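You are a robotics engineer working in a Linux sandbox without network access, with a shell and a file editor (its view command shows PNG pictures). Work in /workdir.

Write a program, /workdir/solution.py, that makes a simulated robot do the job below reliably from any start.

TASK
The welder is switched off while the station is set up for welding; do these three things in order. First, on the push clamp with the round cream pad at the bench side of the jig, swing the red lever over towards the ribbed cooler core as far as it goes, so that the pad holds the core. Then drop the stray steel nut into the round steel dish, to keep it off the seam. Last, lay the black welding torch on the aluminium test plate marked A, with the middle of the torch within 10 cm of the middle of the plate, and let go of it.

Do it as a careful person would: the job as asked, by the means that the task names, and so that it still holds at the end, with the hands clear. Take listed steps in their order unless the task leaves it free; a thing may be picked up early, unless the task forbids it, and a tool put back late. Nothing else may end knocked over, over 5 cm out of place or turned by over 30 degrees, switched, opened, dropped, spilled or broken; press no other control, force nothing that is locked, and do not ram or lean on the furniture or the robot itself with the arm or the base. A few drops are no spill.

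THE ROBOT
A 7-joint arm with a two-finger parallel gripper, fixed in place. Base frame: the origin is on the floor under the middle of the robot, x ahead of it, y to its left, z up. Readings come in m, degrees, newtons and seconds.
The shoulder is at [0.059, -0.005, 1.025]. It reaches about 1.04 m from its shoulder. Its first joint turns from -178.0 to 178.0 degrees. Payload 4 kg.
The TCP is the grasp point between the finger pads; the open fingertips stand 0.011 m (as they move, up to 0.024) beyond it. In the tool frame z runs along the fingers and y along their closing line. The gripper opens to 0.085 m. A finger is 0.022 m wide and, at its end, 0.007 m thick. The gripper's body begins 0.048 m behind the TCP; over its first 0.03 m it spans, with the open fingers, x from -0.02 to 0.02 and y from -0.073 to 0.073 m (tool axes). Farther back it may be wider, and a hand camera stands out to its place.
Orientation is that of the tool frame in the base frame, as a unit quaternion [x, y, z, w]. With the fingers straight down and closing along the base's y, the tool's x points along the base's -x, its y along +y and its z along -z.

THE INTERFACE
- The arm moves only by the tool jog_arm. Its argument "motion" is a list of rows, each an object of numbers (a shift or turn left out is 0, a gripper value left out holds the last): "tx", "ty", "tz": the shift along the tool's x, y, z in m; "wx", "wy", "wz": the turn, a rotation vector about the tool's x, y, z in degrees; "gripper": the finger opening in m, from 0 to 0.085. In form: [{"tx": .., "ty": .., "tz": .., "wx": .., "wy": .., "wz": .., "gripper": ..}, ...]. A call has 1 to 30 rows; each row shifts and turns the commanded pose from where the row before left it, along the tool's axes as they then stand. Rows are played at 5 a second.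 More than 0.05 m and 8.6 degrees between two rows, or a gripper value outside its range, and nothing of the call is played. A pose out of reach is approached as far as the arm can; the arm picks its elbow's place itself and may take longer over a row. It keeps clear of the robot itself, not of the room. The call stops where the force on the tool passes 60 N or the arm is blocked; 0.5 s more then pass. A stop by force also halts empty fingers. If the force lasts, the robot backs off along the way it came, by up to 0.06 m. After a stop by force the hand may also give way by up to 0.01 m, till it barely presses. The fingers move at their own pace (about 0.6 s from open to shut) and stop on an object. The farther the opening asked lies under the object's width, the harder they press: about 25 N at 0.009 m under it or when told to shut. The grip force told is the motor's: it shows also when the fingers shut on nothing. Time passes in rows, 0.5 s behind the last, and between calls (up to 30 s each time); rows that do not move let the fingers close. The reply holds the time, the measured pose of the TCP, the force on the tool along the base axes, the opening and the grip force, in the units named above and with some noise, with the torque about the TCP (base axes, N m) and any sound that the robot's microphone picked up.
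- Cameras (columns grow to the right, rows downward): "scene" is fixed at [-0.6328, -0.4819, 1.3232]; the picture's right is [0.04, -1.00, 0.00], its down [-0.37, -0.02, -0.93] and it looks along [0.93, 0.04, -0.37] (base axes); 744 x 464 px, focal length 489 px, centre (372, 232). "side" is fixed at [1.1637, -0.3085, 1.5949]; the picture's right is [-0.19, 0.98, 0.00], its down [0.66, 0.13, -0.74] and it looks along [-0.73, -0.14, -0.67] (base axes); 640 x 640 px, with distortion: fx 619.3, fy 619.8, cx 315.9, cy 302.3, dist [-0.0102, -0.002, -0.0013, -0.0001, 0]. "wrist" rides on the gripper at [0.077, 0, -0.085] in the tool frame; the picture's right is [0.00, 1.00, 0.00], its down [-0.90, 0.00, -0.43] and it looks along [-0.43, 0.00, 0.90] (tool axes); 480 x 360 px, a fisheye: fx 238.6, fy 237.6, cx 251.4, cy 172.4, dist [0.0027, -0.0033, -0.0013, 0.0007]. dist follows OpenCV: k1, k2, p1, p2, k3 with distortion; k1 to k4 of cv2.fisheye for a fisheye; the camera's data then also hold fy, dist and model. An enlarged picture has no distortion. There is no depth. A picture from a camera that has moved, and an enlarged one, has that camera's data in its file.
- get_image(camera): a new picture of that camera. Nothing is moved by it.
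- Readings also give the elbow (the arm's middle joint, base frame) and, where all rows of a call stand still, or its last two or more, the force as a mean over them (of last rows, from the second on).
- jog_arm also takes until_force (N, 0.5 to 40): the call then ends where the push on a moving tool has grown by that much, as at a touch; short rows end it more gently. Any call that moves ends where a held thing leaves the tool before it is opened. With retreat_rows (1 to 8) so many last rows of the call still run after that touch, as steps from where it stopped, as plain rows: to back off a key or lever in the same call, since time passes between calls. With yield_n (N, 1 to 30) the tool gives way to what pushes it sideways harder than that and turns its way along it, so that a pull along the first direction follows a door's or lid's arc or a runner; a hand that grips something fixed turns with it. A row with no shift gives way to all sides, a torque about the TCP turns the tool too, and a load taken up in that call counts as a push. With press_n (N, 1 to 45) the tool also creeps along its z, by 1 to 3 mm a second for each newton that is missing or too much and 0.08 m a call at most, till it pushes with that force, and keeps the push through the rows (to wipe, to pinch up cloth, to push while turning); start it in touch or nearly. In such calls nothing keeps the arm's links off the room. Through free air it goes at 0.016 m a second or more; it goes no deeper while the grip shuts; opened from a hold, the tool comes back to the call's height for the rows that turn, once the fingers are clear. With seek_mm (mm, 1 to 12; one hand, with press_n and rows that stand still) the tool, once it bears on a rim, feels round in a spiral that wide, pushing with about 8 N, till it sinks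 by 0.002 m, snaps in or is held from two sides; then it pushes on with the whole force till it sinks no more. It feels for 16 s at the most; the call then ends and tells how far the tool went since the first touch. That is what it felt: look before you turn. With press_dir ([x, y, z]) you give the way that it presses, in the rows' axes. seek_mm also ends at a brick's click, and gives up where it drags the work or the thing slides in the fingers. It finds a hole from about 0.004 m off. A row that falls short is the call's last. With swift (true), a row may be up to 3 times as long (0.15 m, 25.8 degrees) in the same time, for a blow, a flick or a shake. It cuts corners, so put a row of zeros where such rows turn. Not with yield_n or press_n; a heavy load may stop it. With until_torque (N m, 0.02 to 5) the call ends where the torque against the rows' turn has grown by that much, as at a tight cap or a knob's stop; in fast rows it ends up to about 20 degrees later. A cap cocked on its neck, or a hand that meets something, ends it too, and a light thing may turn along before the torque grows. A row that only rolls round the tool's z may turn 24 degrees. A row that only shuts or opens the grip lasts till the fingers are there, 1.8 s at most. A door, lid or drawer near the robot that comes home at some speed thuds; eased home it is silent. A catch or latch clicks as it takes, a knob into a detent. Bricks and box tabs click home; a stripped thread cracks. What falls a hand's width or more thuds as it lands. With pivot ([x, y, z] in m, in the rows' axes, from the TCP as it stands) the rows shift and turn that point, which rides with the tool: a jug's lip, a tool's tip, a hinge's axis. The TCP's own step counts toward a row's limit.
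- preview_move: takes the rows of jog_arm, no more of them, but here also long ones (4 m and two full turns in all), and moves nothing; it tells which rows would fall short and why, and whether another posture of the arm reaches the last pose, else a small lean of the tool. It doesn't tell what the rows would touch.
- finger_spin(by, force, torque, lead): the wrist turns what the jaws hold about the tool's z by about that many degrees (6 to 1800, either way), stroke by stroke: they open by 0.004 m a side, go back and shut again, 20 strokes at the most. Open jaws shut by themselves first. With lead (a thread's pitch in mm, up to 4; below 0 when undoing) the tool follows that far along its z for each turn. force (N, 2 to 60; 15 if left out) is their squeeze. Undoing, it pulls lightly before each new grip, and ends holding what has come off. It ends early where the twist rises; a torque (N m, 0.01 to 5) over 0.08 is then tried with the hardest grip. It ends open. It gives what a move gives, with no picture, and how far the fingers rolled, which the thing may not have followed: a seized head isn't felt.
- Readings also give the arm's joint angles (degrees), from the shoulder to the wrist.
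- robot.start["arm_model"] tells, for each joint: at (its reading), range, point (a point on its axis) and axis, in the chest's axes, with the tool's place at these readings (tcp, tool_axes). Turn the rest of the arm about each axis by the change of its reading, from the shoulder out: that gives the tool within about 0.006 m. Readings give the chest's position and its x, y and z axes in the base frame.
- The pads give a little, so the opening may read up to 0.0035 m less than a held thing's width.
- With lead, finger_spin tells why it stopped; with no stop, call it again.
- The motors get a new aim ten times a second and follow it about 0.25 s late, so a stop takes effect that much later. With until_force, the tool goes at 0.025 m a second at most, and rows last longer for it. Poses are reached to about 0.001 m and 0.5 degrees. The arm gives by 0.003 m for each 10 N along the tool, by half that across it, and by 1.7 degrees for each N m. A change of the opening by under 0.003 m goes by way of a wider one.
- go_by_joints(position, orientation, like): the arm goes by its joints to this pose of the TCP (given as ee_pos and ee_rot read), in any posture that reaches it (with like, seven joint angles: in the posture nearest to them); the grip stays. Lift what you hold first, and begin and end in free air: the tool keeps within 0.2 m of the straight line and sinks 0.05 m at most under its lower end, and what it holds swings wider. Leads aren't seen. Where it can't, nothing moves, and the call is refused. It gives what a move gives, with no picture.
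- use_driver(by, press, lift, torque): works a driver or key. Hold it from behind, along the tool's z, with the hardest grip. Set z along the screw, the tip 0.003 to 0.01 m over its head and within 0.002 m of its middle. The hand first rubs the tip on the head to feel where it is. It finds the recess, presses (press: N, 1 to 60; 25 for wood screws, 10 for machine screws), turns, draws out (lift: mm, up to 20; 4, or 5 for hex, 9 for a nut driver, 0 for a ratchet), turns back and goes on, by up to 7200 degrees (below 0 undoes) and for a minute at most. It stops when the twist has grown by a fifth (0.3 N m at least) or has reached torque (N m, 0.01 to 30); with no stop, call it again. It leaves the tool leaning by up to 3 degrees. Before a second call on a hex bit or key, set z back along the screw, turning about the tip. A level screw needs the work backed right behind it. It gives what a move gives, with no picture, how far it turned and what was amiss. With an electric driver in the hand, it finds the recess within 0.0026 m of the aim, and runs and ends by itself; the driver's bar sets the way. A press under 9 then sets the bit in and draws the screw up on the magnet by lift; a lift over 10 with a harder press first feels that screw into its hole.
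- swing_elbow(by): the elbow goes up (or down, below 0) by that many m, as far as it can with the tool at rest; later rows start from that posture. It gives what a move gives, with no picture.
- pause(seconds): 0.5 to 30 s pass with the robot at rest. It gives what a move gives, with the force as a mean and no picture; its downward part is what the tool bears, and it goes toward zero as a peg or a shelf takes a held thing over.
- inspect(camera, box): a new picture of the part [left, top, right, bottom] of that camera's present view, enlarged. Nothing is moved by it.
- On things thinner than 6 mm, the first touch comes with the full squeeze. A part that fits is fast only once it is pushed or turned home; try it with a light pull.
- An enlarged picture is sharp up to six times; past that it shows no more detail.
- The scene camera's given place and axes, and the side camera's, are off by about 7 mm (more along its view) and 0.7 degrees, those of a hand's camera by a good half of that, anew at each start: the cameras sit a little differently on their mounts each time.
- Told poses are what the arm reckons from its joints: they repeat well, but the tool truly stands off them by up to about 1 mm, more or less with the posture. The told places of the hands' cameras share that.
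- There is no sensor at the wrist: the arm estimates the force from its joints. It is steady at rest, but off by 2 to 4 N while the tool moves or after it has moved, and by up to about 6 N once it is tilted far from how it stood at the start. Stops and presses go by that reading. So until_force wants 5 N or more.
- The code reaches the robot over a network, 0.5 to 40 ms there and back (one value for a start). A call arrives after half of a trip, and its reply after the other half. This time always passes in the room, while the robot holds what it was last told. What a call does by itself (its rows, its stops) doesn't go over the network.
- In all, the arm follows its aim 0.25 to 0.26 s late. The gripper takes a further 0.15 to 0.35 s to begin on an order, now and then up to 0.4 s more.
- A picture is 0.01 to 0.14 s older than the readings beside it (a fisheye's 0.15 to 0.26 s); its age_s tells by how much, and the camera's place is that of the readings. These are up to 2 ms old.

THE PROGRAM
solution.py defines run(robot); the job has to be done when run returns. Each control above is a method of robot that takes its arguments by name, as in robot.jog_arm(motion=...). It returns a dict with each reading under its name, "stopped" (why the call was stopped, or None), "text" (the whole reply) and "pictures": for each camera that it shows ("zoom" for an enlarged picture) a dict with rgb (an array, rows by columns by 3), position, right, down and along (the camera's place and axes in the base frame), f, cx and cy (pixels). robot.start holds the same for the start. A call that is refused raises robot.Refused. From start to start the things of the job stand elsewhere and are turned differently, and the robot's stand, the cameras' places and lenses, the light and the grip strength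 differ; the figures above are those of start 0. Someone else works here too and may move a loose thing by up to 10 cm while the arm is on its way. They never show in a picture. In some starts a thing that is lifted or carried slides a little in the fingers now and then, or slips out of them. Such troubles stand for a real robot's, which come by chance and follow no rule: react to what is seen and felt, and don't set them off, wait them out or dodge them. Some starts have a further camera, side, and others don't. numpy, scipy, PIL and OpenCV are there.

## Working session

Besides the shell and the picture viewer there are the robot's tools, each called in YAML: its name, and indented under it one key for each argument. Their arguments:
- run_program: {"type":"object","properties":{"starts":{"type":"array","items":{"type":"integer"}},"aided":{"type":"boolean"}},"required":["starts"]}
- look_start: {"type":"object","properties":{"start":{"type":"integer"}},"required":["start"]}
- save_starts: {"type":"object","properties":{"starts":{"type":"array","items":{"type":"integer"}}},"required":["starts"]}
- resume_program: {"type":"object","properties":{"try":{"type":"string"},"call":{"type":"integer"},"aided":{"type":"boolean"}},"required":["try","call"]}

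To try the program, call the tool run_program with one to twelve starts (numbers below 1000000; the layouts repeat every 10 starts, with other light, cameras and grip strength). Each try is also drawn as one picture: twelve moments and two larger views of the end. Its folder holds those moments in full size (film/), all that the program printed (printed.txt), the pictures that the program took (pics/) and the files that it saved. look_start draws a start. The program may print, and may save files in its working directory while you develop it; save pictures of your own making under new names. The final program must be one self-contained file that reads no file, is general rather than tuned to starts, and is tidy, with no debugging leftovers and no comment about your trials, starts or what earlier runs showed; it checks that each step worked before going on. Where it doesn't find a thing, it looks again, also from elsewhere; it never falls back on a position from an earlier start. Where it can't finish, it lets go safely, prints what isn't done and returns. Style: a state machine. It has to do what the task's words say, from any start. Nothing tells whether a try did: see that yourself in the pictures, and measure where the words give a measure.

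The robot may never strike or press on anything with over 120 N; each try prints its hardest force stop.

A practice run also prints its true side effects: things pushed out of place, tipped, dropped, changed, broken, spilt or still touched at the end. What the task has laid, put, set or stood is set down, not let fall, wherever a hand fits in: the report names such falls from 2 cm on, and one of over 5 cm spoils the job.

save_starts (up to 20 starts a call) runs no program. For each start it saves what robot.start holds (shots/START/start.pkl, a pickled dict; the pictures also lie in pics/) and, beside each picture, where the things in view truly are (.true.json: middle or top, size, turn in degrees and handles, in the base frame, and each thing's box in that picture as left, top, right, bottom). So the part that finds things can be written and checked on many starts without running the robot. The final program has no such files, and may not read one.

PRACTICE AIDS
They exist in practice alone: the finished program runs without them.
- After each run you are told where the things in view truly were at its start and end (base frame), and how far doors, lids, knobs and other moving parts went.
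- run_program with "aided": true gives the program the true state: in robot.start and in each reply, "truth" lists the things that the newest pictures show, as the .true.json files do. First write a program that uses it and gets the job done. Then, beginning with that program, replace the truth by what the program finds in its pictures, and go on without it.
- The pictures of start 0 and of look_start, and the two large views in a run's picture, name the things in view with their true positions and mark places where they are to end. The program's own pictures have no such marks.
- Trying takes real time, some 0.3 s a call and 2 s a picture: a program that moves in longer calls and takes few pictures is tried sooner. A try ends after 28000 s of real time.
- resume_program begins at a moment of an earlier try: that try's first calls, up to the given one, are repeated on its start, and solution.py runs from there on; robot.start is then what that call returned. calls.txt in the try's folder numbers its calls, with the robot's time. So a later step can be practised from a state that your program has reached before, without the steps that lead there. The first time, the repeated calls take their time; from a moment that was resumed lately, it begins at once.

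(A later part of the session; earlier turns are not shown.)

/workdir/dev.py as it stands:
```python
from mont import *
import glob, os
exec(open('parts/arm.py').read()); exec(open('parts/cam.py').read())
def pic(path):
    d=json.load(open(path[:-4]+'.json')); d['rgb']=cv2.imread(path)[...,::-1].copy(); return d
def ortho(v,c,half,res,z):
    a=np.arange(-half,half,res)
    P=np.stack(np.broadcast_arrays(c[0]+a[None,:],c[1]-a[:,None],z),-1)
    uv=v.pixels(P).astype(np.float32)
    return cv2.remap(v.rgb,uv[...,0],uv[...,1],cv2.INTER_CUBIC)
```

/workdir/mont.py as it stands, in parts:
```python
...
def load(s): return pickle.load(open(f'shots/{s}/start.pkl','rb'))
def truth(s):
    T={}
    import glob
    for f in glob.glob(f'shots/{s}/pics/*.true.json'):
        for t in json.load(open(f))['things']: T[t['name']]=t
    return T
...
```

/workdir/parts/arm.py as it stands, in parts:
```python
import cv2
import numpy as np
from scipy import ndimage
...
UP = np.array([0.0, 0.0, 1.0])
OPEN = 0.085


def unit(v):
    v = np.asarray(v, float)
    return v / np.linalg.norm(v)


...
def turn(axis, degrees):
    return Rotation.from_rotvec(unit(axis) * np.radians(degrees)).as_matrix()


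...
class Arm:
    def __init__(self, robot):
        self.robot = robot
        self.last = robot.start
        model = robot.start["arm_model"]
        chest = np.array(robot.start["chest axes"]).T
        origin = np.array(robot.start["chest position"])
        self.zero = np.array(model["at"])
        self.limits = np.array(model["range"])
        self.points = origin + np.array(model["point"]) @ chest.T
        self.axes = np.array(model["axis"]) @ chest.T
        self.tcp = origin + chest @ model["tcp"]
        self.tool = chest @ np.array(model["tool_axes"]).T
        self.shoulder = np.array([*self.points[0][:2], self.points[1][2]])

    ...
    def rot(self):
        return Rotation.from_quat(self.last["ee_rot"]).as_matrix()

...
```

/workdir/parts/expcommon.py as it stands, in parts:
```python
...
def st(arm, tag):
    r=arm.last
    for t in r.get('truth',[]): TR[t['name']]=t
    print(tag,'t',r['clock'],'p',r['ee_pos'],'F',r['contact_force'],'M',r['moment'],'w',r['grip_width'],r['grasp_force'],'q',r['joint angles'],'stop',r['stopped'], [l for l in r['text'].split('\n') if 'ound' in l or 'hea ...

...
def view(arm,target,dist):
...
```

View /workdir/v/a.png

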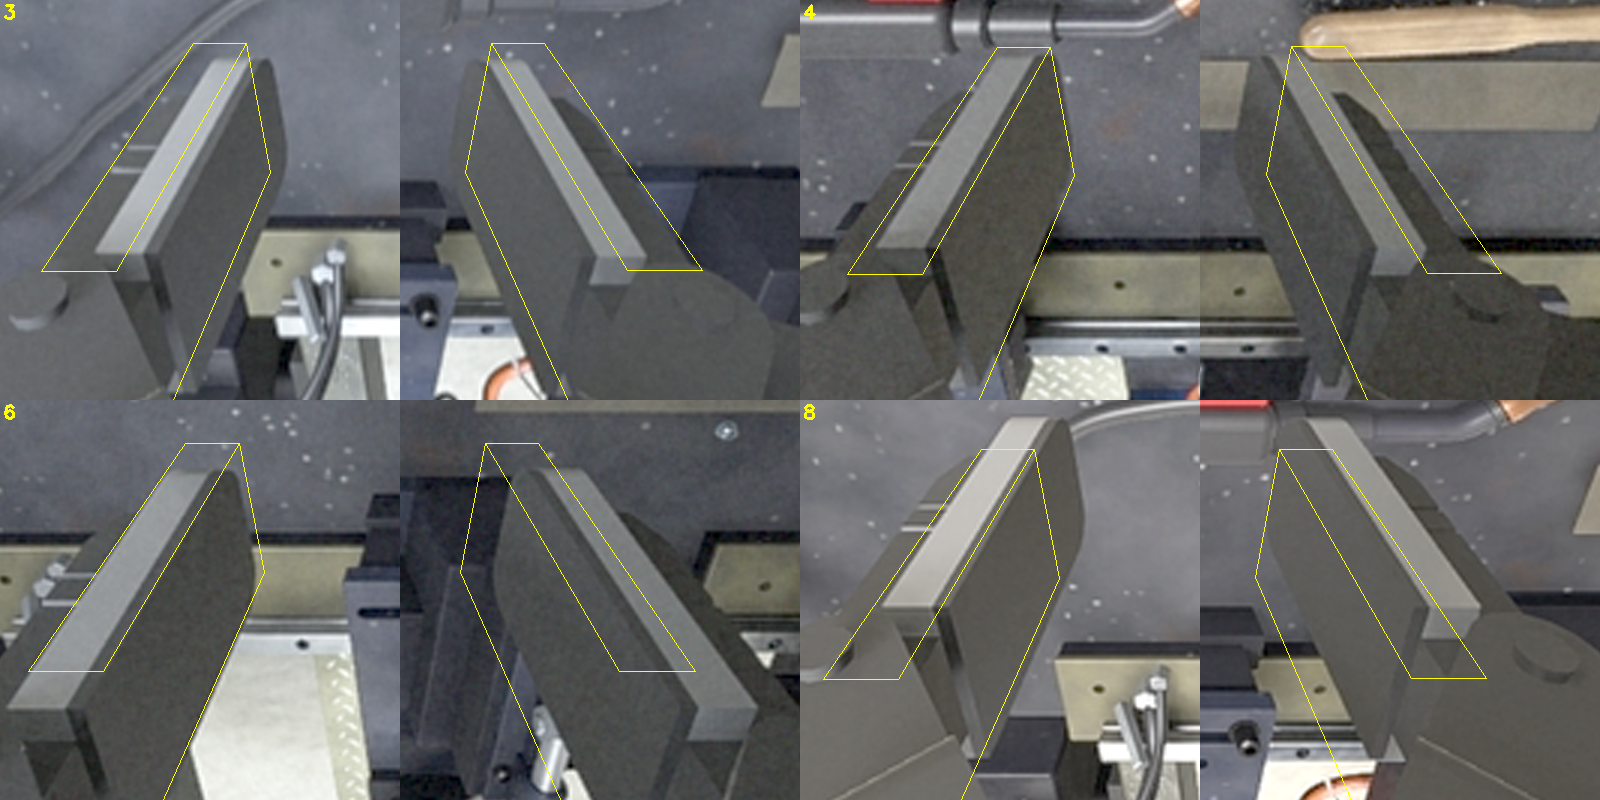

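```bash
cd /workdir; cat > parts/cam.py <<'E'


# ---------------------------------------------------------------- pictures

class View:
    """One picture and the geometry of the camera that took it."""

    def __init__(self, picture, correction=(0.0, 0.0, 0.0)):
        self.rgb = np.asarray(picture["rgb"])
        self.axes = np.array([picture["right"], picture["down"], picture["along"]], float)
        self.origin = np.array(picture["position"], float) + np.asarray(correction) @ self.axes
        self.focal = np.array([picture["f"], picture.get("fy", picture["f"])])
        self.centre = np.array([picture["cx"], picture["cy"]])
        self.fisheye = picture.get("model") == "fisheye"
        self.dist = np.array(picture.get("dist", np.zeros(5)), float)
        self.size = np.array(self.rgb.shape[1::-1])

    def pixels(self, points):
        """Where points of the room show in the picture."""
        x, y, z = np.moveaxis((points - self.origin) @ self.axes.T, -1, 0)
        if self.fisheye:
            off = np.maximum(np.hypot(x, y), 1e-9)
            angle = np.arctan2(off, z)
            scale = angle * np.polyval([*self.dist[::-1], 1], angle ** 2) / off
            u, v = x * scale, y * scale
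        else:
            x, y = x / np.maximum(z, 1e-6), y / np.maximum(z, 1e-6)
            k1, k2, p1, p2, k3 = self.dist
            r2 = np.minimum(x * x + y * y, 1.5)
            scale = np.polyval([k3, k2, k1, 1], r2)
            u = x * scale + 2 * p1 * x * y + p2 * (r2 + 2 * x * x)
            v = y * scale + 2 * p2 * x * y + p1 * (r2 + 2 * y * y)
        return np.stack([u, v], -1) * self.focal + self.centre

    def rays(self, pixels):
        """The lines of sight of an array of pixels, as unit vectors."""
        flat = ((pixels - self.centre) / self.focal).reshape(-1, 1, 2)
        lens = cv2.fisheye if self.fisheye else cv2
        flat = lens.undistortPoints(flat, np.eye(3), self.dist).reshape(-1, 2)
        return unit(np.c_[flat, np.ones(len(flat))] @ self.axes)

    def shows(self, points, border=0):
        pixels = self.pixels(points)
        return np.all((pixels >= border) & (pixels <= self.size - 1 - border), axis=-1)


def edge_field(rgb, blur):
    """The direction in which brightness rises, as complex numbers: near 1 on a clear edge, else near 0."""
    grey = cv2.GaussianBlur(np.log(rgb.mean(axis=2, dtype=np.float32) + 12), (0, 0), blur)
    slope = (cv2.Sobel(grey, -1, 1, 0) + 1j * cv2.Sobel(grey, -1, 0, 1)) * blur / 8
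    return slope / (np.abs(slope) + 0.025)


def circle(radius):
    """An outline: its points and their inward normals, both as complex numbers."""
    around = np.exp(2j * np.pi * np.arange(90) / 90)
    return radius * around, -around


def polygon(corners):
    """The outline through corners that are given anticlockwise."""
    corners = np.asarray(corners, complex)
    sides = np.roll(corners, -1) - corners
    points = corners[:, None] + sides[:, None] * np.linspace(0.08, 0.92, 24)
    return points.ravel(), np.repeat(1j * sides / np.abs(sides), 24)


class Sheet:
    """A square of a plane, drawn from a picture at true scale."""

    def __init__(self, view, middle, half, pitch, axes=((1, 0, 0), (0, 1, 0))):
        self.middle, self.pitch, self.axes = middle, pitch, np.array(axes, float)
        self.half = int(half / pitch)
        rows, cols = np.mgrid[:2 * self.half + 1, :2 * self.half + 1]
        self.points = self.point(cols, rows)
        pixels = view.pixels(self.points).clip(-9, 9999).astype(np.float32)
        detail = pitch * view.focal[0] / np.linalg.norm(middle - view.origin)
        source = cv2.GaussianBlur(view.rgb, (0, 0), max(0.3, 0.4 * detail))
        self.rgb = cv2.remap(source, pixels, None, cv2.INTER_LINEAR, borderMode=cv2.BORDER_REPLICATE)
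        self.seen = view.shows(self.points)
        self.edges = edge_field(self.rgb, 1.2) * self.seen

    def point(self, col, row):
        return self.middle + self.pitch * (np.stack([col, row], -1) - self.half) @ self.axes

    def match(self, outline, degrees=0.0, brighter=False):
        """For each place, how well the turned outline lies on edges there (1 at best).

        With `brighter`, only edges count that are brighter on the outline's inside.
        """
        points, normals = (part * np.exp(1j * np.radians(degrees)) for part in outline)
        edges = self.edges
        if not brighter:
            edges, normals = edges ** 2 / (np.abs(edges) + 1e-6), normals ** 2
        cells = np.round(points / self.pitch)
        size = int(np.abs(cells).max()) + 1
        kernel = np.zeros((2 * size + 1, 2 * size + 1), complex)
        np.add.at(kernel, (cells.imag.astype(int) + size, cells.real.astype(int) + size), normals / len(normals))
        return sum(cv2.filter2D(part(edges).astype(np.float32), -1, part(kernel).astype(np.float32),
                                borderType=cv2.BORDER_CONSTANT) for part in (np.real, np.imag))

    def best(self, scores, angles=(0.0,)):
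        """The score, place and direction of the best fit; scores(angle) gives a map of scores."""
        peaks = [(cv2.minMaxLoc(scores(angle)), angle) for angle in angles]
        (_, score, _, cell), angle = max(peaks, key=lambda peak: peak[0][1])
        return score, self.point(*cell), np.array([np.cos(np.radians(angle)), np.sin(np.radians(angle))]) @ self.axes


def red_mask(rgb):
    r, g, b = np.moveaxis(cv2.GaussianBlur(rgb, (0, 0), 0.7).astype(np.float32), 2, 0)
    other = np.maximum(g, b)
    return (r > 1.6 * other) & (r > other + 18) & (g - b < 0.25 * (r - b))


def copper_mask(rgb):
    r, g, b = np.moveaxis(cv2.GaussianBlur(rgb, (0, 0), 0.7).astype(np.float32), 2, 0)
    return (r > 1.4 * b) & (r > b + 20) & (g - b > 0.18 * (r - b)) & (g - b < 0.7 * (r - b))


Bar = namedtuple("Bar", "middle along length width rim")


def bars(mask, least_area):
    """The patches of a mask, each measured as a bar, in pixels."""
    mask = cv2.morphologyEx(mask.astype(np.uint8), cv2.MORPH_CLOSE, np.ones((3, 3), np.uint8))
    found = []
    for rim in cv2.findContours(mask, cv2.RETR_EXTERNAL, cv2.CHAIN_APPROX_NONE)[0]:
        moments = cv2.moments(cv2.convexHull(rim))
        if cv2.contourArea(rim) < max(least_area, 0.6 * moments["m00"]):
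            continue
        angle = 0.5 * np.arctan2(2 * moments["mu11"], moments["mu20"] - moments["mu02"])
        along, rim = np.array([np.cos(angle), np.sin(angle)]), rim[:, 0].astype(float)
        middle = np.array([moments["m10"], moments["m01"]]) / moments["m00"]
        extent = (rim - middle) @ along
        length = np.ptp(extent) + 1
        middle = middle + along * (extent.max() + extent.min()) / 2
        found.append(Bar(middle, along, length, moments["m00"] / length + 1, rim))
    return found


def camera_correction(view, pos, rot):
    """How far the hand camera sits off its told place (camera axes), from the open fingertips' sides."""
    edges = edge_field(view.rgb, 1.0)
    points, normals = [], []
    for side in (-1, 1):
        inner, outer = sorted(side * np.array(FINGER_SIDE_Y))
        flat, inward = polygon([complex(inner, FINGER_SIDE_Z[0]), complex(outer, FINGER_SIDE_Z[0]),
                                complex(outer, FINGER_SIDE_Z[1]), complex(inner, FINGER_SIDE_Z[1])])
        here, onward = (pos + np.c_[np.full(len(flat), FINGER_HALF), at.real, at.imag] @ rot.T
                        for at in (flat, flat - 0.001j * inward))
        points.append(here)
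        normals.append((view.pixels(onward) - view.pixels(here)) @ [1, 1j])
    points, normals = np.concatenate(points), np.concatenate(normals)
    shift = np.zeros(3)
    for step, count in ((0.0008, 14), (0.0002, 5)):
        tries = shift + step * np.mgrid[(slice(-count, count + 1),) * 3].reshape(3, -1).T
        pixels = view.pixels(points - (tries @ view.axes)[:, None]).astype(np.float32)
        met = cv2.remap(np.dstack([edges.real, edges.imag]).astype(np.float32), pixels, None, cv2.INTER_LINEAR)
        scores = np.abs(((met @ [1, 1j]) * np.conj(normals / np.abs(normals))).imag.mean(axis=1))
        shift = tries[scores.argmax()]
    return scores.max(), shift
E
python3 - <<'E'
s=open('/workdir/parts/arm.py').read()
s=s.replace("import cv2\n","from collections import namedtuple\n\nimport cv2\n",1).replace("    return v / np.linalg.norm(v)\n","    return v / np.linalg.norm(v, axis=-1, keepdims=True)\n")
s=s.replace("OPEN = 0.085\n","OPEN = 0.085\nFINGER_HALF = 0.011\nFINGER_SIDE_Y = (0.0440, 0.0495)\nFINGER_SIDE_Z = (-0.026, 0.011)\n")
open('/workdir/parts/arm.py','w').write(s)
E
cat > t2.py <<'E'
from dev import *
import dev, time
from scipy.optimize import minimize
V=[]
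for d in sorted(glob.glob('runs/007_start*')):
    s=int(d.split('start')[1]); st=load(s)
    v=View(pic(d+'/pics/001_zoom.png')); R=Rotation.from_quat(st['ee_rot']).as_matrix()
    p=v.origin-R@np.array([0.077,0,-0.085])
    V.append((s,v,p,R))
def run(Y,Z,show=False):
    dev.FINGER_SIDE_Y=Y; dev.FINGER_SIDE_Z=Z
    r=[camera_correction(v,p,R) for s,v,p,R in V]
    if show:
        for (s,v,p,R),(sc,sh) in zip(V,r): print(s,round(sc,2),np.round(1000*sh@v.axes@R,1))
    print(Y,Z,np.mean([x[0] for x in r]).round(3),np.mean([1000*x[1]@v[1].axes@v[3] for x,v in zip(r,V)],0).round(1))
t=time.time()
run((0.044,0.0495),(-0.026,0.011),True); print(time.time()-t)
for Y in ((0.0445,0.0495),(0.044,0.049),(0.0445,0.05),(0.044,0.05)): run(Y,(-0.026,0.011))
for Z in ((-0.025,0.011),(-0.027,0.011)): run((0.044,0.0495),Z)
E
python3 t2.py
```

```text
0 0.54 [-5.3 -0.4 11. ]
1 0.65 [-0.   0.6  3.8]
12 0.69 [ 2.1 -0.   3.9]
3 0.74 [ 5.1 -1.  -6. ]
4 0.64 [ 4.4  1.4 -3.2]
5 0.54 [0.6 0.2 9.8]
6 0.71 [-3.1 -1.4  9.8]
7 0.74 [ 6.9 -2.4 -4.7]
8 0.71 [-2.7 -1.8 -3.3]
9 0.54 [-7.8  4.   5.6]
(0.044, 0.0495) (-0.026, 0.011) 0.649 [ 0.  -0.1  2.7]
4.590169191360474
(0.0445, 0.0495) (-0.026, 0.011) 0.666 [ 0.3 -0.1  2.3]
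(0.044, 0.049) (-0.026, 0.011) 0.65 [-0.4 -0.1  3.1]
(0.0445, 0.05) (-0.026, 0.011) 0.665 [ 0.7 -0.1  1.9]
(0.044, 0.05) (-0.026, 0.011) 0.626 [-0.2 -0.6  2.4]
(0.044, 0.0495) (-0.025, 0.011) 0.666 [1.3 1.  2. ]
(0.044, 0.0495) (-0.027, 0.011) 0.63 [-0.6 -0.5  1.7]
```

```bash
cd /workdir; sed -i 's/FINGER_SIDE_Y = (0.0440, 0.0495)/FINGER_SIDE_Y = (0.0445, 0.0497)/; s/FINGER_SIDE_Z = (-0.026, 0.011)/FINGER_SIDE_Z = (-0.0255, 0.011)/' parts/arm.py
python3 - <<'E'
s=open('/workdir/parts/cam.py').read()
s=s.replace("""    for step, count in ((0.0008, 14), (0.0002, 5)):
        tries = shift + step * np.mgrid[(slice(-count, count + 1),) * 3].reshape(3, -1).T
""","""    for step, count in ((0.0007, 14), (0.00015, 6)):
        tries = shift + step * np.mgrid[(slice(-count, count + 1),) * 3].reshape(3, -1).T * [1, 1, 2.5]
""")
open('/workdir/parts/cam.py','w').write(s)
E
cat > t3.py <<'E'
from dev import *
from scipy.optimize import minimize
def corr(d):
    s=int(d.split('start')[1]); st=load(s)
    v=View(pic(d+'/pics/001_zoom.png')); R=Rotation.from_quat(st['ee_rot']).as_matrix()
    p=v.origin-R@np.array([0.077,0,-0.085])
    return camera_correction(v,p,R)
def zooms(d): return sorted(glob.glob(d+'/pics/*_zoom.png'))
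if __name__=='__main__':
  rect=polygon([-.075-.05j,.075-.05j,.075+.05j,-.075+.05j])
  hexa=polygon(0.00924*np.exp(1j*np.pi/3*np.arange(6)))
  for s in (3,4,6,8,12):
    d=f'runs/007_start{s}'; sc,sh=corr(d); T=truth(s); Z=zooms(d)
    print(s,round(sc,2),(sh*1000).round(1))
    c=np.array(T['aluminium test plate']['centre'])
    for name,cs in (('raw',np.zeros(3)),('cor',sh)):
        v=View(pic(Z[5]),cs)
        best=max((Sheet(v,c*[1,1,0]+[0,0,z],0.1,0.0005).match(rect,90,True).max(),z) for z in np.arange(0.755,0.8,0.002))
        S=Sheet(v,c*[1,1,0]+[0,0,best[1]],0.1,0.0005); b=S.best(lambda a:S.match(rect,a,True),np.arange(88,92.1,0.5))
        v=View(pic(Z[6]),cs); S=Sheet(v,c*[1,1,0]+[0,0,0.784],0.04,0.0003)
        n=S.best(lambda a:S.match(hexa,a),np.arange(0,60,5)); 
        hr=max((S.match(circle(r)).max().round(2),round(r,4)) for r in np.arange(0.0035,0.0056,0.0002))
        print('   ',name,'plate z',round(best[1],3),round(b[0],2),((b[1]-c)*1000).round(1)[:2],'nut',round(n[0],2),((n[1]-c)*1000).round(1)[:2],n[2].round(2),hr)
    # lever fit
    piv=np.array(T['front push clamp lever']['pivot']); rays=[]
    for z in Z[2:4]:
        v=View(pic(z),sh); u=v.pixels(piv+[-0.03,0,0.1])
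        b=min(bars(red_mask(v.rgb),30),key=lambda b:np.linalg.norm(b.middle-u))
        rays.append((v.origin,v.rays(b.rim)))
    def res(x):
        top=piv+x[:3]; dirn=turn([1,0,0],x[4])@turn([0,1,0],x[3])@UP; out=[]
        ts=np.linspace(0,x[7],80); C=top-ts[:,None]*dirn; r=x[5]-x[6]*ts
        for o,R in rays:
            out.append((np.linalg.norm(np.cross(R[:,None],(C-o)[None]),axis=-1)-r).min(1))
        return np.concatenate(out)*1000
    f=least_squares(res,[-0.04,0,0.13,-17,0,0.011,0.03,0.08],loss='cauchy',f_scale=0.5,x_scale=[.001,.001,.001,1,1,.001,.01,.001])
    print('    lever',f.x.round(4),np.median(np.abs(f.fun)).round(2))
E
python3 t3.py | sed 's/np.float[0-9]*//g'
```

```text
3 0.78 [-1.  -2.6 -7.8]
    raw plate z 0.765 0.93 [-1.5 -4. ] nut 0.55 [-1.8 -3.6] [0.87 0.5  0.  ] ((0.69), (0.0043))
    cor plate z 0.773 0.93 [ 2.5 -2.5] nut 0.54 [ 1.5 -2.4] [1. 0. 0.] ((0.68), (0.0043))
    lever [-4.61000e-02 -3.40000e-03  1.42700e-01 -1.98071e+01  2.36240e+00
  1.11000e-02  3.46000e-02  8.87000e-02] 0.45
4 0.69 [ 1.6 -2.5 -6.6]
    raw plate z 0.765 0.93 [-2.   2.5] nut 0.51 [-0.3  1.2] [0.87 0.5  0.  ] ((0.73), (0.0043))
    cor plate z 0.771 0.93 [2. 0.] nut 0.49 [ 3.3 -1.2] [0.87 0.5  0.  ] ((0.71), (0.0043))
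    lever [-3.7200e-02  7.0000e-04  1.3750e-01 -1.8285e+01 -2.4380e-01  1.1600e-02
  5.0300e-02  8.8400e-02] 0.5
6 0.73 [-1.4 -1.7 10.1]
    raw plate z 0.779 0.93 [-0.5 -3.5] nut 0.5 [ 2.4 -1.8] [0.57 0.82 0.  ] ((0.66), (0.0045))
    cor plate z 0.769 0.93 [-1. -2.] nut 0.53 [ 2.1 -0.3] [0.97 0.26 0.  ] ((0.66), (0.0043))
    lever [-4.46000e-02 -2.60000e-03  1.41600e-01 -1.96211e+01  1.91840e+00
  1.07000e-02  2.86000e-02  8.75000e-02] 0.48
8 0.79 [-1.7  4.  -3.6]
    raw plate z 0.767 0.93 [ 0.5 -4.5] nut 0.52 [ 6.3 -2.4] [0.87 0.5  0.  ] ((0.68), (0.0043))
    cor plate z 0.771 0.93 [-2.  -2.5] nut 0.5 [ 3.6 -0.3] [0.87 0.5  0.  ] ((0.68), (0.0043))
    lever [-4.22000e-02  2.50000e-03  1.39600e-01 -1.85112e+01 -4.50700e-01
  1.17000e-02  5.19000e-02  9.10000e-02] 0.51
12 0.71 [ 0.  -3.9  2.5]
    raw plate z 0.771 0.93 [-7.5 -6. ] nut 0.54 [-1.5 -2.7] [1.   0.09 0.  ] ((0.68), (0.0045))
    cor plate z 0.769 0.93 [-4.  -5.5] nut 0.53 [ 2.7 -2.4] [0.87 0.5  0.  ] ((0.7), (0.0043))
    lever [-4.11000e-02 -1.20000e-03  1.37400e-01 -1.93618e+01  9.03600e-01
  1.14000e-02  3.60000e-02  8.93000e-02] 0.37
```

```bash
cd /workdir && ls && wc -l parts/*.py && cat parts/arm.py
```

```text
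dev.py
grav.py
mont.py
parts
pics
runs
shots
solution.py
start0
t1.py
t2.py
t3.py
v
  123 parts/arm.py
  161 parts/cam.py
   31 parts/exp1.py
   78 parts/exp2.py
   39 parts/exp3.py
   34 parts/exp4.py
   26 parts/expcommon.py
  492 total
from collections import namedtuple

import cv2
import numpy as np
from scipy import ndimage
from scipy.optimize import least_squares
from scipy.spatial.transform import Rotation

UP = np.array([0.0, 0.0, 1.0])
OPEN = 0.085
FINGER_HALF = 0.011
FINGER_SIDE_Y = (0.0445, 0.0497)
FINGER_SIDE_Z = (-0.0255, 0.011)


def unit(v):
    v = np.asarray(v, float)
    return v / np.linalg.norm(v, axis=-1, keepdims=True)


def level(v):
    """The horizontal part of v."""
    return np.array([v[0], v[1], 0.0])


def turn(axis, degrees):
    return Rotation.from_rotvec(unit(axis) * np.radians(degrees)).as_matrix()


def hand_axes(ahead, lean, roll=0.0):
    """Tool axes with the camera towards `ahead`, the fingers leaning that way from straight down."""
    x = unit(level(ahead))
    y = np.cross(-UP, x)
    return turn(x, roll) @ turn(y, lean) @ np.column_stack([x, y, -UP])


class Arm:
    def __init__(self, robot):
        self.robot = robot
        self.last = robot.start
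        model = robot.start["arm_model"]
        chest = np.array(robot.start["chest axes"]).T
        origin = np.array(robot.start["chest position"])
        self.zero = np.array(model["at"])
        self.limits = np.array(model["range"])
        self.points = origin + np.array(model["point"]) @ chest.T
        self.axes = np.array(model["axis"]) @ chest.T
        self.tcp = origin + chest @ model["tcp"]
        self.tool = chest @ np.array(model["tool_axes"]).T
        self.shoulder = np.array([*self.points[0][:2], self.points[1][2]])

    @property
    def pos(self):
        return np.array(self.last["ee_pos"])

    @property
    def rot(self):
        return Rotation.from_quat(self.last["ee_rot"]).as_matrix()

    @property
    def force(self):
        return np.array(self.last["contact_force"])

    @property
    def width(self):
        return self.last["grip_width"]

    def forward(self, joints):
        rot, shift = np.eye(3), np.zeros(3)
        for point, axis, angle in zip(self.points, self.axes, joints - self.zero):
            step = cv2.Rodrigues(axis * np.radians(angle))[0]
            shift = shift + rot @ (point - step @ point)
            rot = rot @ step
        return rot @ self.tcp + shift, rot @ self.tool

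    def posture(self, pos, rot):
        """Elbow-up joint angles that reach the pose with room to spare, or None."""
        out = pos - 0.3 * rot[:, 2] - self.shoulder
        seed = np.array([np.degrees(np.arctan2(out[1], out[0])), 35, 0, 60, 0, 60, 0])
        low, high = self.limits[:, 0] + 4, self.limits[:, 1] - 4
        low[3] = 22

        def miss(joints):
            p, r = self.forward(joints)
            return np.r_[1000 * (p - pos), 300 * cv2.Rodrigues(r @ rot.T)[0].ravel(), 0.03 * joints[2]]

        fit = least_squares(miss, np.clip(seed, low + 1, high - 1), bounds=(low, high), max_nfev=40)
        return fit.x if np.linalg.norm(fit.fun[:6]) < 1.0 else None

    def travel(self, pos, rot):
        self.last = self.robot.go_by_joints(position=[float(v) for v in pos],
                                            orientation=Rotation.from_matrix(rot).as_quat().tolist(),
                                            like=self.posture(pos, rot).tolist())
        return self.last["stopped"]

    def follow(self, poses, step=0.035, grip=None, **options):
        rows, here, facing = [], self.pos, self.rot
        for pos, rot in poses:
            spin = Rotation.from_matrix(facing.T @ rot).as_rotvec(degrees=True)
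            count = int(max(np.linalg.norm(pos - here) / step, np.linalg.norm(spin) / 7.0)) + 1
            shift = (pos - here) / count
            for _ in range(count):
                rows.append(dict(zip(("tx", "ty", "tz", "wx", "wy", "wz"), map(float, (*facing.T @ shift, *spin / count)))))
                facing = facing @ Rotation.from_rotvec(spin / count, degrees=True).as_matrix()
            here = pos
        if grip is not None:
            rows[0]["gripper"] = grip
        for first in range(0, len(rows), 30):
            self.last = self.robot.jog_arm(motion=rows[first:first + 30], **options)
            if self.last["stopped"]:
                break
        return self.last["stopped"]

    def move(self, pos, rot=None, **options):
        return self.follow([(pos, self.rot if rot is None else rot)], **options)

    def grip(self, width):
        self.last = self.robot.jog_arm(motion=[{"gripper": width}, {}, {}])
        return self.width

    def rest(self, seconds=0.5):
        self.last = self.robot.pause(seconds=seconds)
        return self.force
```

```bash
cd /workdir && cat parts/cam.py && cat dev.py mont.py && cat t3.py
```

```text
# ---------------------------------------------------------------- pictures

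class View:
    """One picture and the geometry of the camera that took it."""

    def __init__(self, picture, correction=(0.0, 0.0, 0.0)):
        self.rgb = np.asarray(picture["rgb"])
        self.axes = np.array([picture["right"], picture["down"], picture["along"]], float)
        self.origin = np.array(picture["position"], float) + np.asarray(correction) @ self.axes
        self.focal = np.array([picture["f"], picture.get("fy", picture["f"])])
        self.centre = np.array([picture["cx"], picture["cy"]])
        self.fisheye = picture.get("model") == "fisheye"
        self.dist = np.array(picture.get("dist", np.zeros(5)), float)
        self.size = np.array(self.rgb.shape[1::-1])

    def pixels(self, points):
        """Where points of the room show in the picture."""
        x, y, z = np.moveaxis((points - self.origin) @ self.axes.T, -1, 0)
        if self.fisheye:
            off = np.maximum(np.hypot(x, y), 1e-9)
            angle = np.arctan2(off, z)
            scale = angle * np.polyval([*self.dist[::-1], 1], angle ** 2) / off
            u, v = x * scale, y * scale
        else:
            x, y = x / np.maximum(z, 1e-6), y / np.maximum(z, 1e-6)
            k1, k2, p1, p2, k3 = self.dist
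            r2 = np.minimum(x * x + y * y, 1.5)
            scale = np.polyval([k3, k2, k1, 1], r2)
            u = x * scale + 2 * p1 * x * y + p2 * (r2 + 2 * x * x)
            v = y * scale + 2 * p2 * x * y + p1 * (r2 + 2 * y * y)
        return np.stack([u, v], -1) * self.focal + self.centre

    def rays(self, pixels):
        """The lines of sight of an array of pixels, as unit vectors."""
        flat = ((pixels - self.centre) / self.focal).reshape(-1, 1, 2)
        lens = cv2.fisheye if self.fisheye else cv2
        flat = lens.undistortPoints(flat, np.eye(3), self.dist).reshape(-1, 2)
        return unit(np.c_[flat, np.ones(len(flat))] @ self.axes)

    def shows(self, points, border=0):
        pixels = self.pixels(points)
        return np.all((pixels >= border) & (pixels <= self.size - 1 - border), axis=-1)


def edge_field(rgb, blur):
    """The direction in which brightness rises, as complex numbers: near 1 on a clear edge, else near 0."""
    grey = cv2.GaussianBlur(np.log(rgb.mean(axis=2, dtype=np.float32) + 12), (0, 0), blur)
    slope = (cv2.Sobel(grey, -1, 1, 0) + 1j * cv2.Sobel(grey, -1, 0, 1)) * blur / 8
    return slope / (np.abs(slope) + 0.025)


def circle(radius):
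    """An outline: its points and their inward normals, both as complex numbers."""
    around = np.exp(2j * np.pi * np.arange(90) / 90)
    return radius * around, -around


def polygon(corners):
    """The outline through corners that are given anticlockwise."""
    corners = np.asarray(corners, complex)
    sides = np.roll(corners, -1) - corners
    points = corners[:, None] + sides[:, None] * np.linspace(0.08, 0.92, 24)
    return points.ravel(), np.repeat(1j * sides / np.abs(sides), 24)


class Sheet:
    """A square of a plane, drawn from a picture at true scale."""

    def __init__(self, view, middle, half, pitch, axes=((1, 0, 0), (0, 1, 0))):
        self.middle, self.pitch, self.axes = middle, pitch, np.array(axes, float)
        self.half = int(half / pitch)
        rows, cols = np.mgrid[:2 * self.half + 1, :2 * self.half + 1]
        self.points = self.point(cols, rows)
        pixels = view.pixels(self.points).clip(-9, 9999).astype(np.float32)
        detail = pitch * view.focal[0] / np.linalg.norm(middle - view.origin)
        source = cv2.GaussianBlur(view.rgb, (0, 0), max(0.3, 0.4 * detail))
        self.rgb = cv2.remap(source, pixels, None, cv2.INTER_LINEAR, borderMode=cv2.BORDER_REPLICATE)
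        self.seen = view.shows(self.points)
        self.edges = edge_field(self.rgb, 1.2) * self.seen

    def point(self, col, row):
        return self.middle + self.pitch * (np.stack([col, row], -1) - self.half) @ self.axes

    def match(self, outline, degrees=0.0, brighter=False):
        """For each place, how well the turned outline lies on edges there (1 at best).

        With `brighter`, only edges count that are brighter on the outline's inside.
        """
        points, normals = (part * np.exp(1j * np.radians(degrees)) for part in outline)
        edges = self.edges
        if not brighter:
            edges, normals = edges ** 2 / (np.abs(edges) + 1e-6), normals ** 2
        cells = np.round(points / self.pitch)
        size = int(np.abs(cells).max()) + 1
        kernel = np.zeros((2 * size + 1, 2 * size + 1), complex)
        np.add.at(kernel, (cells.imag.astype(int) + size, cells.real.astype(int) + size), normals / len(normals))
        return sum(cv2.filter2D(part(edges).astype(np.float32), -1, part(kernel).astype(np.float32),
                                borderType=cv2.BORDER_CONSTANT) for part in (np.real, np.imag))

    def best(self, scores, angles=(0.0,)):
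        """The score, place and direction of the best fit; scores(angle) gives a map of scores."""
        peaks = [(cv2.minMaxLoc(scores(angle)), angle) for angle in angles]
        (_, score, _, cell), angle = max(peaks, key=lambda peak: peak[0][1])
        return score, self.point(*cell), np.array([np.cos(np.radians(angle)), np.sin(np.radians(angle))]) @ self.axes


def red_mask(rgb):
    r, g, b = np.moveaxis(cv2.GaussianBlur(rgb, (0, 0), 0.7).astype(np.float32), 2, 0)
    other = np.maximum(g, b)
    return (r > 1.6 * other) & (r > other + 18) & (g - b < 0.25 * (r - b))


def copper_mask(rgb):
    r, g, b = np.moveaxis(cv2.GaussianBlur(rgb, (0, 0), 0.7).astype(np.float32), 2, 0)
    return (r > 1.4 * b) & (r > b + 20) & (g - b > 0.18 * (r - b)) & (g - b < 0.7 * (r - b))


Bar = namedtuple("Bar", "middle along length width rim")


def bars(mask, least_area):
    """The patches of a mask, each measured as a bar, in pixels."""
    mask = cv2.morphologyEx(mask.astype(np.uint8), cv2.MORPH_CLOSE, np.ones((3, 3), np.uint8))
    found = []
    for rim in cv2.findContours(mask, cv2.RETR_EXTERNAL, cv2.CHAIN_APPROX_NONE)[0]:
        moments = cv2.moments(cv2.convexHull(rim))
        if cv2.contourArea(rim) < max(least_area, 0.6 * moments["m00"]):
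            continue
        angle = 0.5 * np.arctan2(2 * moments["mu11"], moments["mu20"] - moments["mu02"])
        along, rim = np.array([np.cos(angle), np.sin(angle)]), rim[:, 0].astype(float)
        middle = np.array([moments["m10"], moments["m01"]]) / moments["m00"]
        extent = (rim - middle) @ along
        length = np.ptp(extent) + 1
        middle = middle + along * (extent.max() + extent.min()) / 2
        found.append(Bar(middle, along, length, moments["m00"] / length + 1, rim))
    return found


def camera_correction(view, pos, rot):
    """How far the hand camera sits off its told place (camera axes), from the open fingertips' sides."""
    edges = edge_field(view.rgb, 1.0)
    points, normals = [], []
    for side in (-1, 1):
        inner, outer = sorted(side * np.array(FINGER_SIDE_Y))
        flat, inward = polygon([complex(inner, FINGER_SIDE_Z[0]), complex(outer, FINGER_SIDE_Z[0]),
                                complex(outer, FINGER_SIDE_Z[1]), complex(inner, FINGER_SIDE_Z[1])])
        here, onward = (pos + np.c_[np.full(len(flat), FINGER_HALF), at.real, at.imag] @ rot.T
                        for at in (flat, flat - 0.001j * inward))
        points.append(here)
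        normals.append((view.pixels(onward) - view.pixels(here)) @ [1, 1j])
    points, normals = np.concatenate(points), np.concatenate(normals)
    shift = np.zeros(3)
    for step, count in ((0.0007, 14), (0.00015, 6)):
        tries = shift + step * np.mgrid[(slice(-count, count + 1),) * 3].reshape(3, -1).T * [1, 1, 2.5]
        pixels = view.pixels(points - (tries @ view.axes)[:, None]).astype(np.float32)
        met = cv2.remap(np.dstack([edges.real, edges.imag]).astype(np.float32), pixels, None, cv2.INTER_LINEAR)
        scores = np.abs(((met @ [1, 1j]) * np.conj(normals / np.abs(normals))).imag.mean(axis=1))
        shift = tries[scores.argmax()]
    return scores.max(), shift
from mont import *
import glob, os
exec(open('parts/arm.py').read()); exec(open('parts/cam.py').read())
def pic(path):
    d=json.load(open(path[:-4]+'.json')); d['rgb']=cv2.imread(path)[...,::-1].copy(); return d
def ortho(v,c,half,res,z):
    a=np.arange(-half,half,res)
    P=np.stack(np.broadcast_arrays(c[0]+a[None,:],c[1]-a[:,None],z),-1)
    uv=v.pixels(P).astype(np.float32)
    return cv2.remap(v.rgb,uv[...,0],uv[...,1],cv2.INTER_CUBIC)
import pickle, json, cv2, numpy as np, sys
def load(s): return pickle.load(open(f'shots/{s}/start.pkl','rb'))
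def truth(s):
    T={}
    import glob
    for f in glob.glob(f'shots/{s}/pics/*.true.json'):
        for t in json.load(open(f))['things']: T[t['name']]=t
    return T
def mont(ims, cols, w, h):
    rows=(len(ims)+cols-1)//cols
    M=np.zeros((rows*h,cols*w,3),np.uint8)
    for i,(n,im) in enumerate(ims):
        s=min(w/im.shape[1],h/im.shape[0])
        r=cv2.resize(im,None,fx=s,fy=s,interpolation=cv2.INTER_AREA if s<1 else cv2.INTER_CUBIC)
        r=r[:h,:w]
        y,x=(i//cols)*h,(i%cols)*w
        M[y:y+r.shape[0],x:x+r.shape[1]]=r
        cv2.putText(M,str(n),(x+3,y+18),0,0.6,(255,255,0),2)
    return M
def save(n,im): cv2.imwrite(n,im[...,::-1])
if __name__=='__main__':
    import os; os.makedirs('v',exist_ok=True)
    for k in range(0,20,4):
        save(f'v/scene{k}.png',mont([(s,load(s)['pictures']['scene']['rgb']) for s in range(k,k+4)],2,744,464))
    for k in range(0,20,10):
        save(f'v/wrist{k}.png',mont([(s,load(s)['pictures']['wrist']['rgb']) for s in range(k,k+10)],4,480,360))
    for k in range(0,20,6):
        save(f'v/side{k}.png',mont([(s,load(s)['pictures']['side']['rgb']) for s in range(k,min(20,k+6))],3,640,640))
    for s in range(20):
        print(s)
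        for n,t in sorted(truth(s).items()):
            print('   ',{k:v for k,v in t.items() if k not in('box','moves','shut_open')})
from dev import *
from scipy.optimize import minimize
def corr(d):
    s=int(d.split('start')[1]); st=load(s)
    v=View(pic(d+'/pics/001_zoom.png')); R=Rotation.from_quat(st['ee_rot']).as_matrix()
    p=v.origin-R@np.array([0.077,0,-0.085])
    return camera_correction(v,p,R)
def zooms(d): return sorted(glob.glob(d+'/pics/*_zoom.png'))
if __name__=='__main__':
  rect=polygon([-.075-.05j,.075-.05j,.075+.05j,-.075+.05j])
  hexa=polygon(0.00924*np.exp(1j*np.pi/3*np.arange(6)))
  for s in (3,4,6,8,12):
    d=f'runs/007_start{s}'; sc,sh=corr(d); T=truth(s); Z=zooms(d)
    print(s,round(sc,2),(sh*1000).round(1))
    c=np.array(T['aluminium test plate']['centre'])
    for name,cs in (('raw',np.zeros(3)),('cor',sh)):
        v=View(pic(Z[5]),cs)
        best=max((Sheet(v,c*[1,1,0]+[0,0,z],0.1,0.0005).match(rect,90,True).max(),z) for z in np.arange(0.755,0.8,0.002))
        S=Sheet(v,c*[1,1,0]+[0,0,best[1]],0.1,0.0005); b=S.best(lambda a:S.match(rect,a,True),np.arange(88,92.1,0.5))
        v=View(pic(Z[6]),cs); S=Sheet(v,c*[1,1,0]+[0,0,0.784],0.04,0.0003)
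        n=S.best(lambda a:S.match(hexa,a),np.arange(0,60,5)); 
        hr=max((S.match(circle(r)).max().round(2),round(r,4)) for r in np.arange(0.0035,0.0056,0.0002))
        print('   ',name,'plate z',round(best[1],3),round(b[0],2),((b[1]-c)*1000).round(1)[:2],'nut',round(n[0],2),((n[1]-c)*1000).round(1)[:2],n[2].round(2),hr)
    # lever fit
    piv=np.array(T['front push clamp lever']['pivot']); rays=[]
    for z in Z[2:4]:
        v=View(pic(z),sh); u=v.pixels(piv+[-0.03,0,0.1])
        b=min(bars(red_mask(v.rgb),30),key=lambda b:np.linalg.norm(b.middle-u))
        rays.append((v.origin,v.rays(b.rim)))
    def res(x):
        top=piv+x[:3]; dirn=turn([1,0,0],x[4])@turn([0,1,0],x[3])@UP; out=[]
        ts=np.linspace(0,x[7],80); C=top-ts[:,None]*dirn; r=x[5]-x[6]*ts
        for o,R in rays:
            out.append((np.linalg.norm(np.cross(R[:,None],(C-o)[None]),axis=-1)-r).min(1))
        return np.concatenate(out)*1000
    f=least_squares(res,[-0.04,0,0.13,-17,0,0.011,0.03,0.08],loss='cauchy',f_scale=0.5,x_scale=[.001,.001,.001,1,1,.001,.01,.001])
    print('    lever',f.x.round(4),np.median(np.abs(f.fun)).round(2))
```

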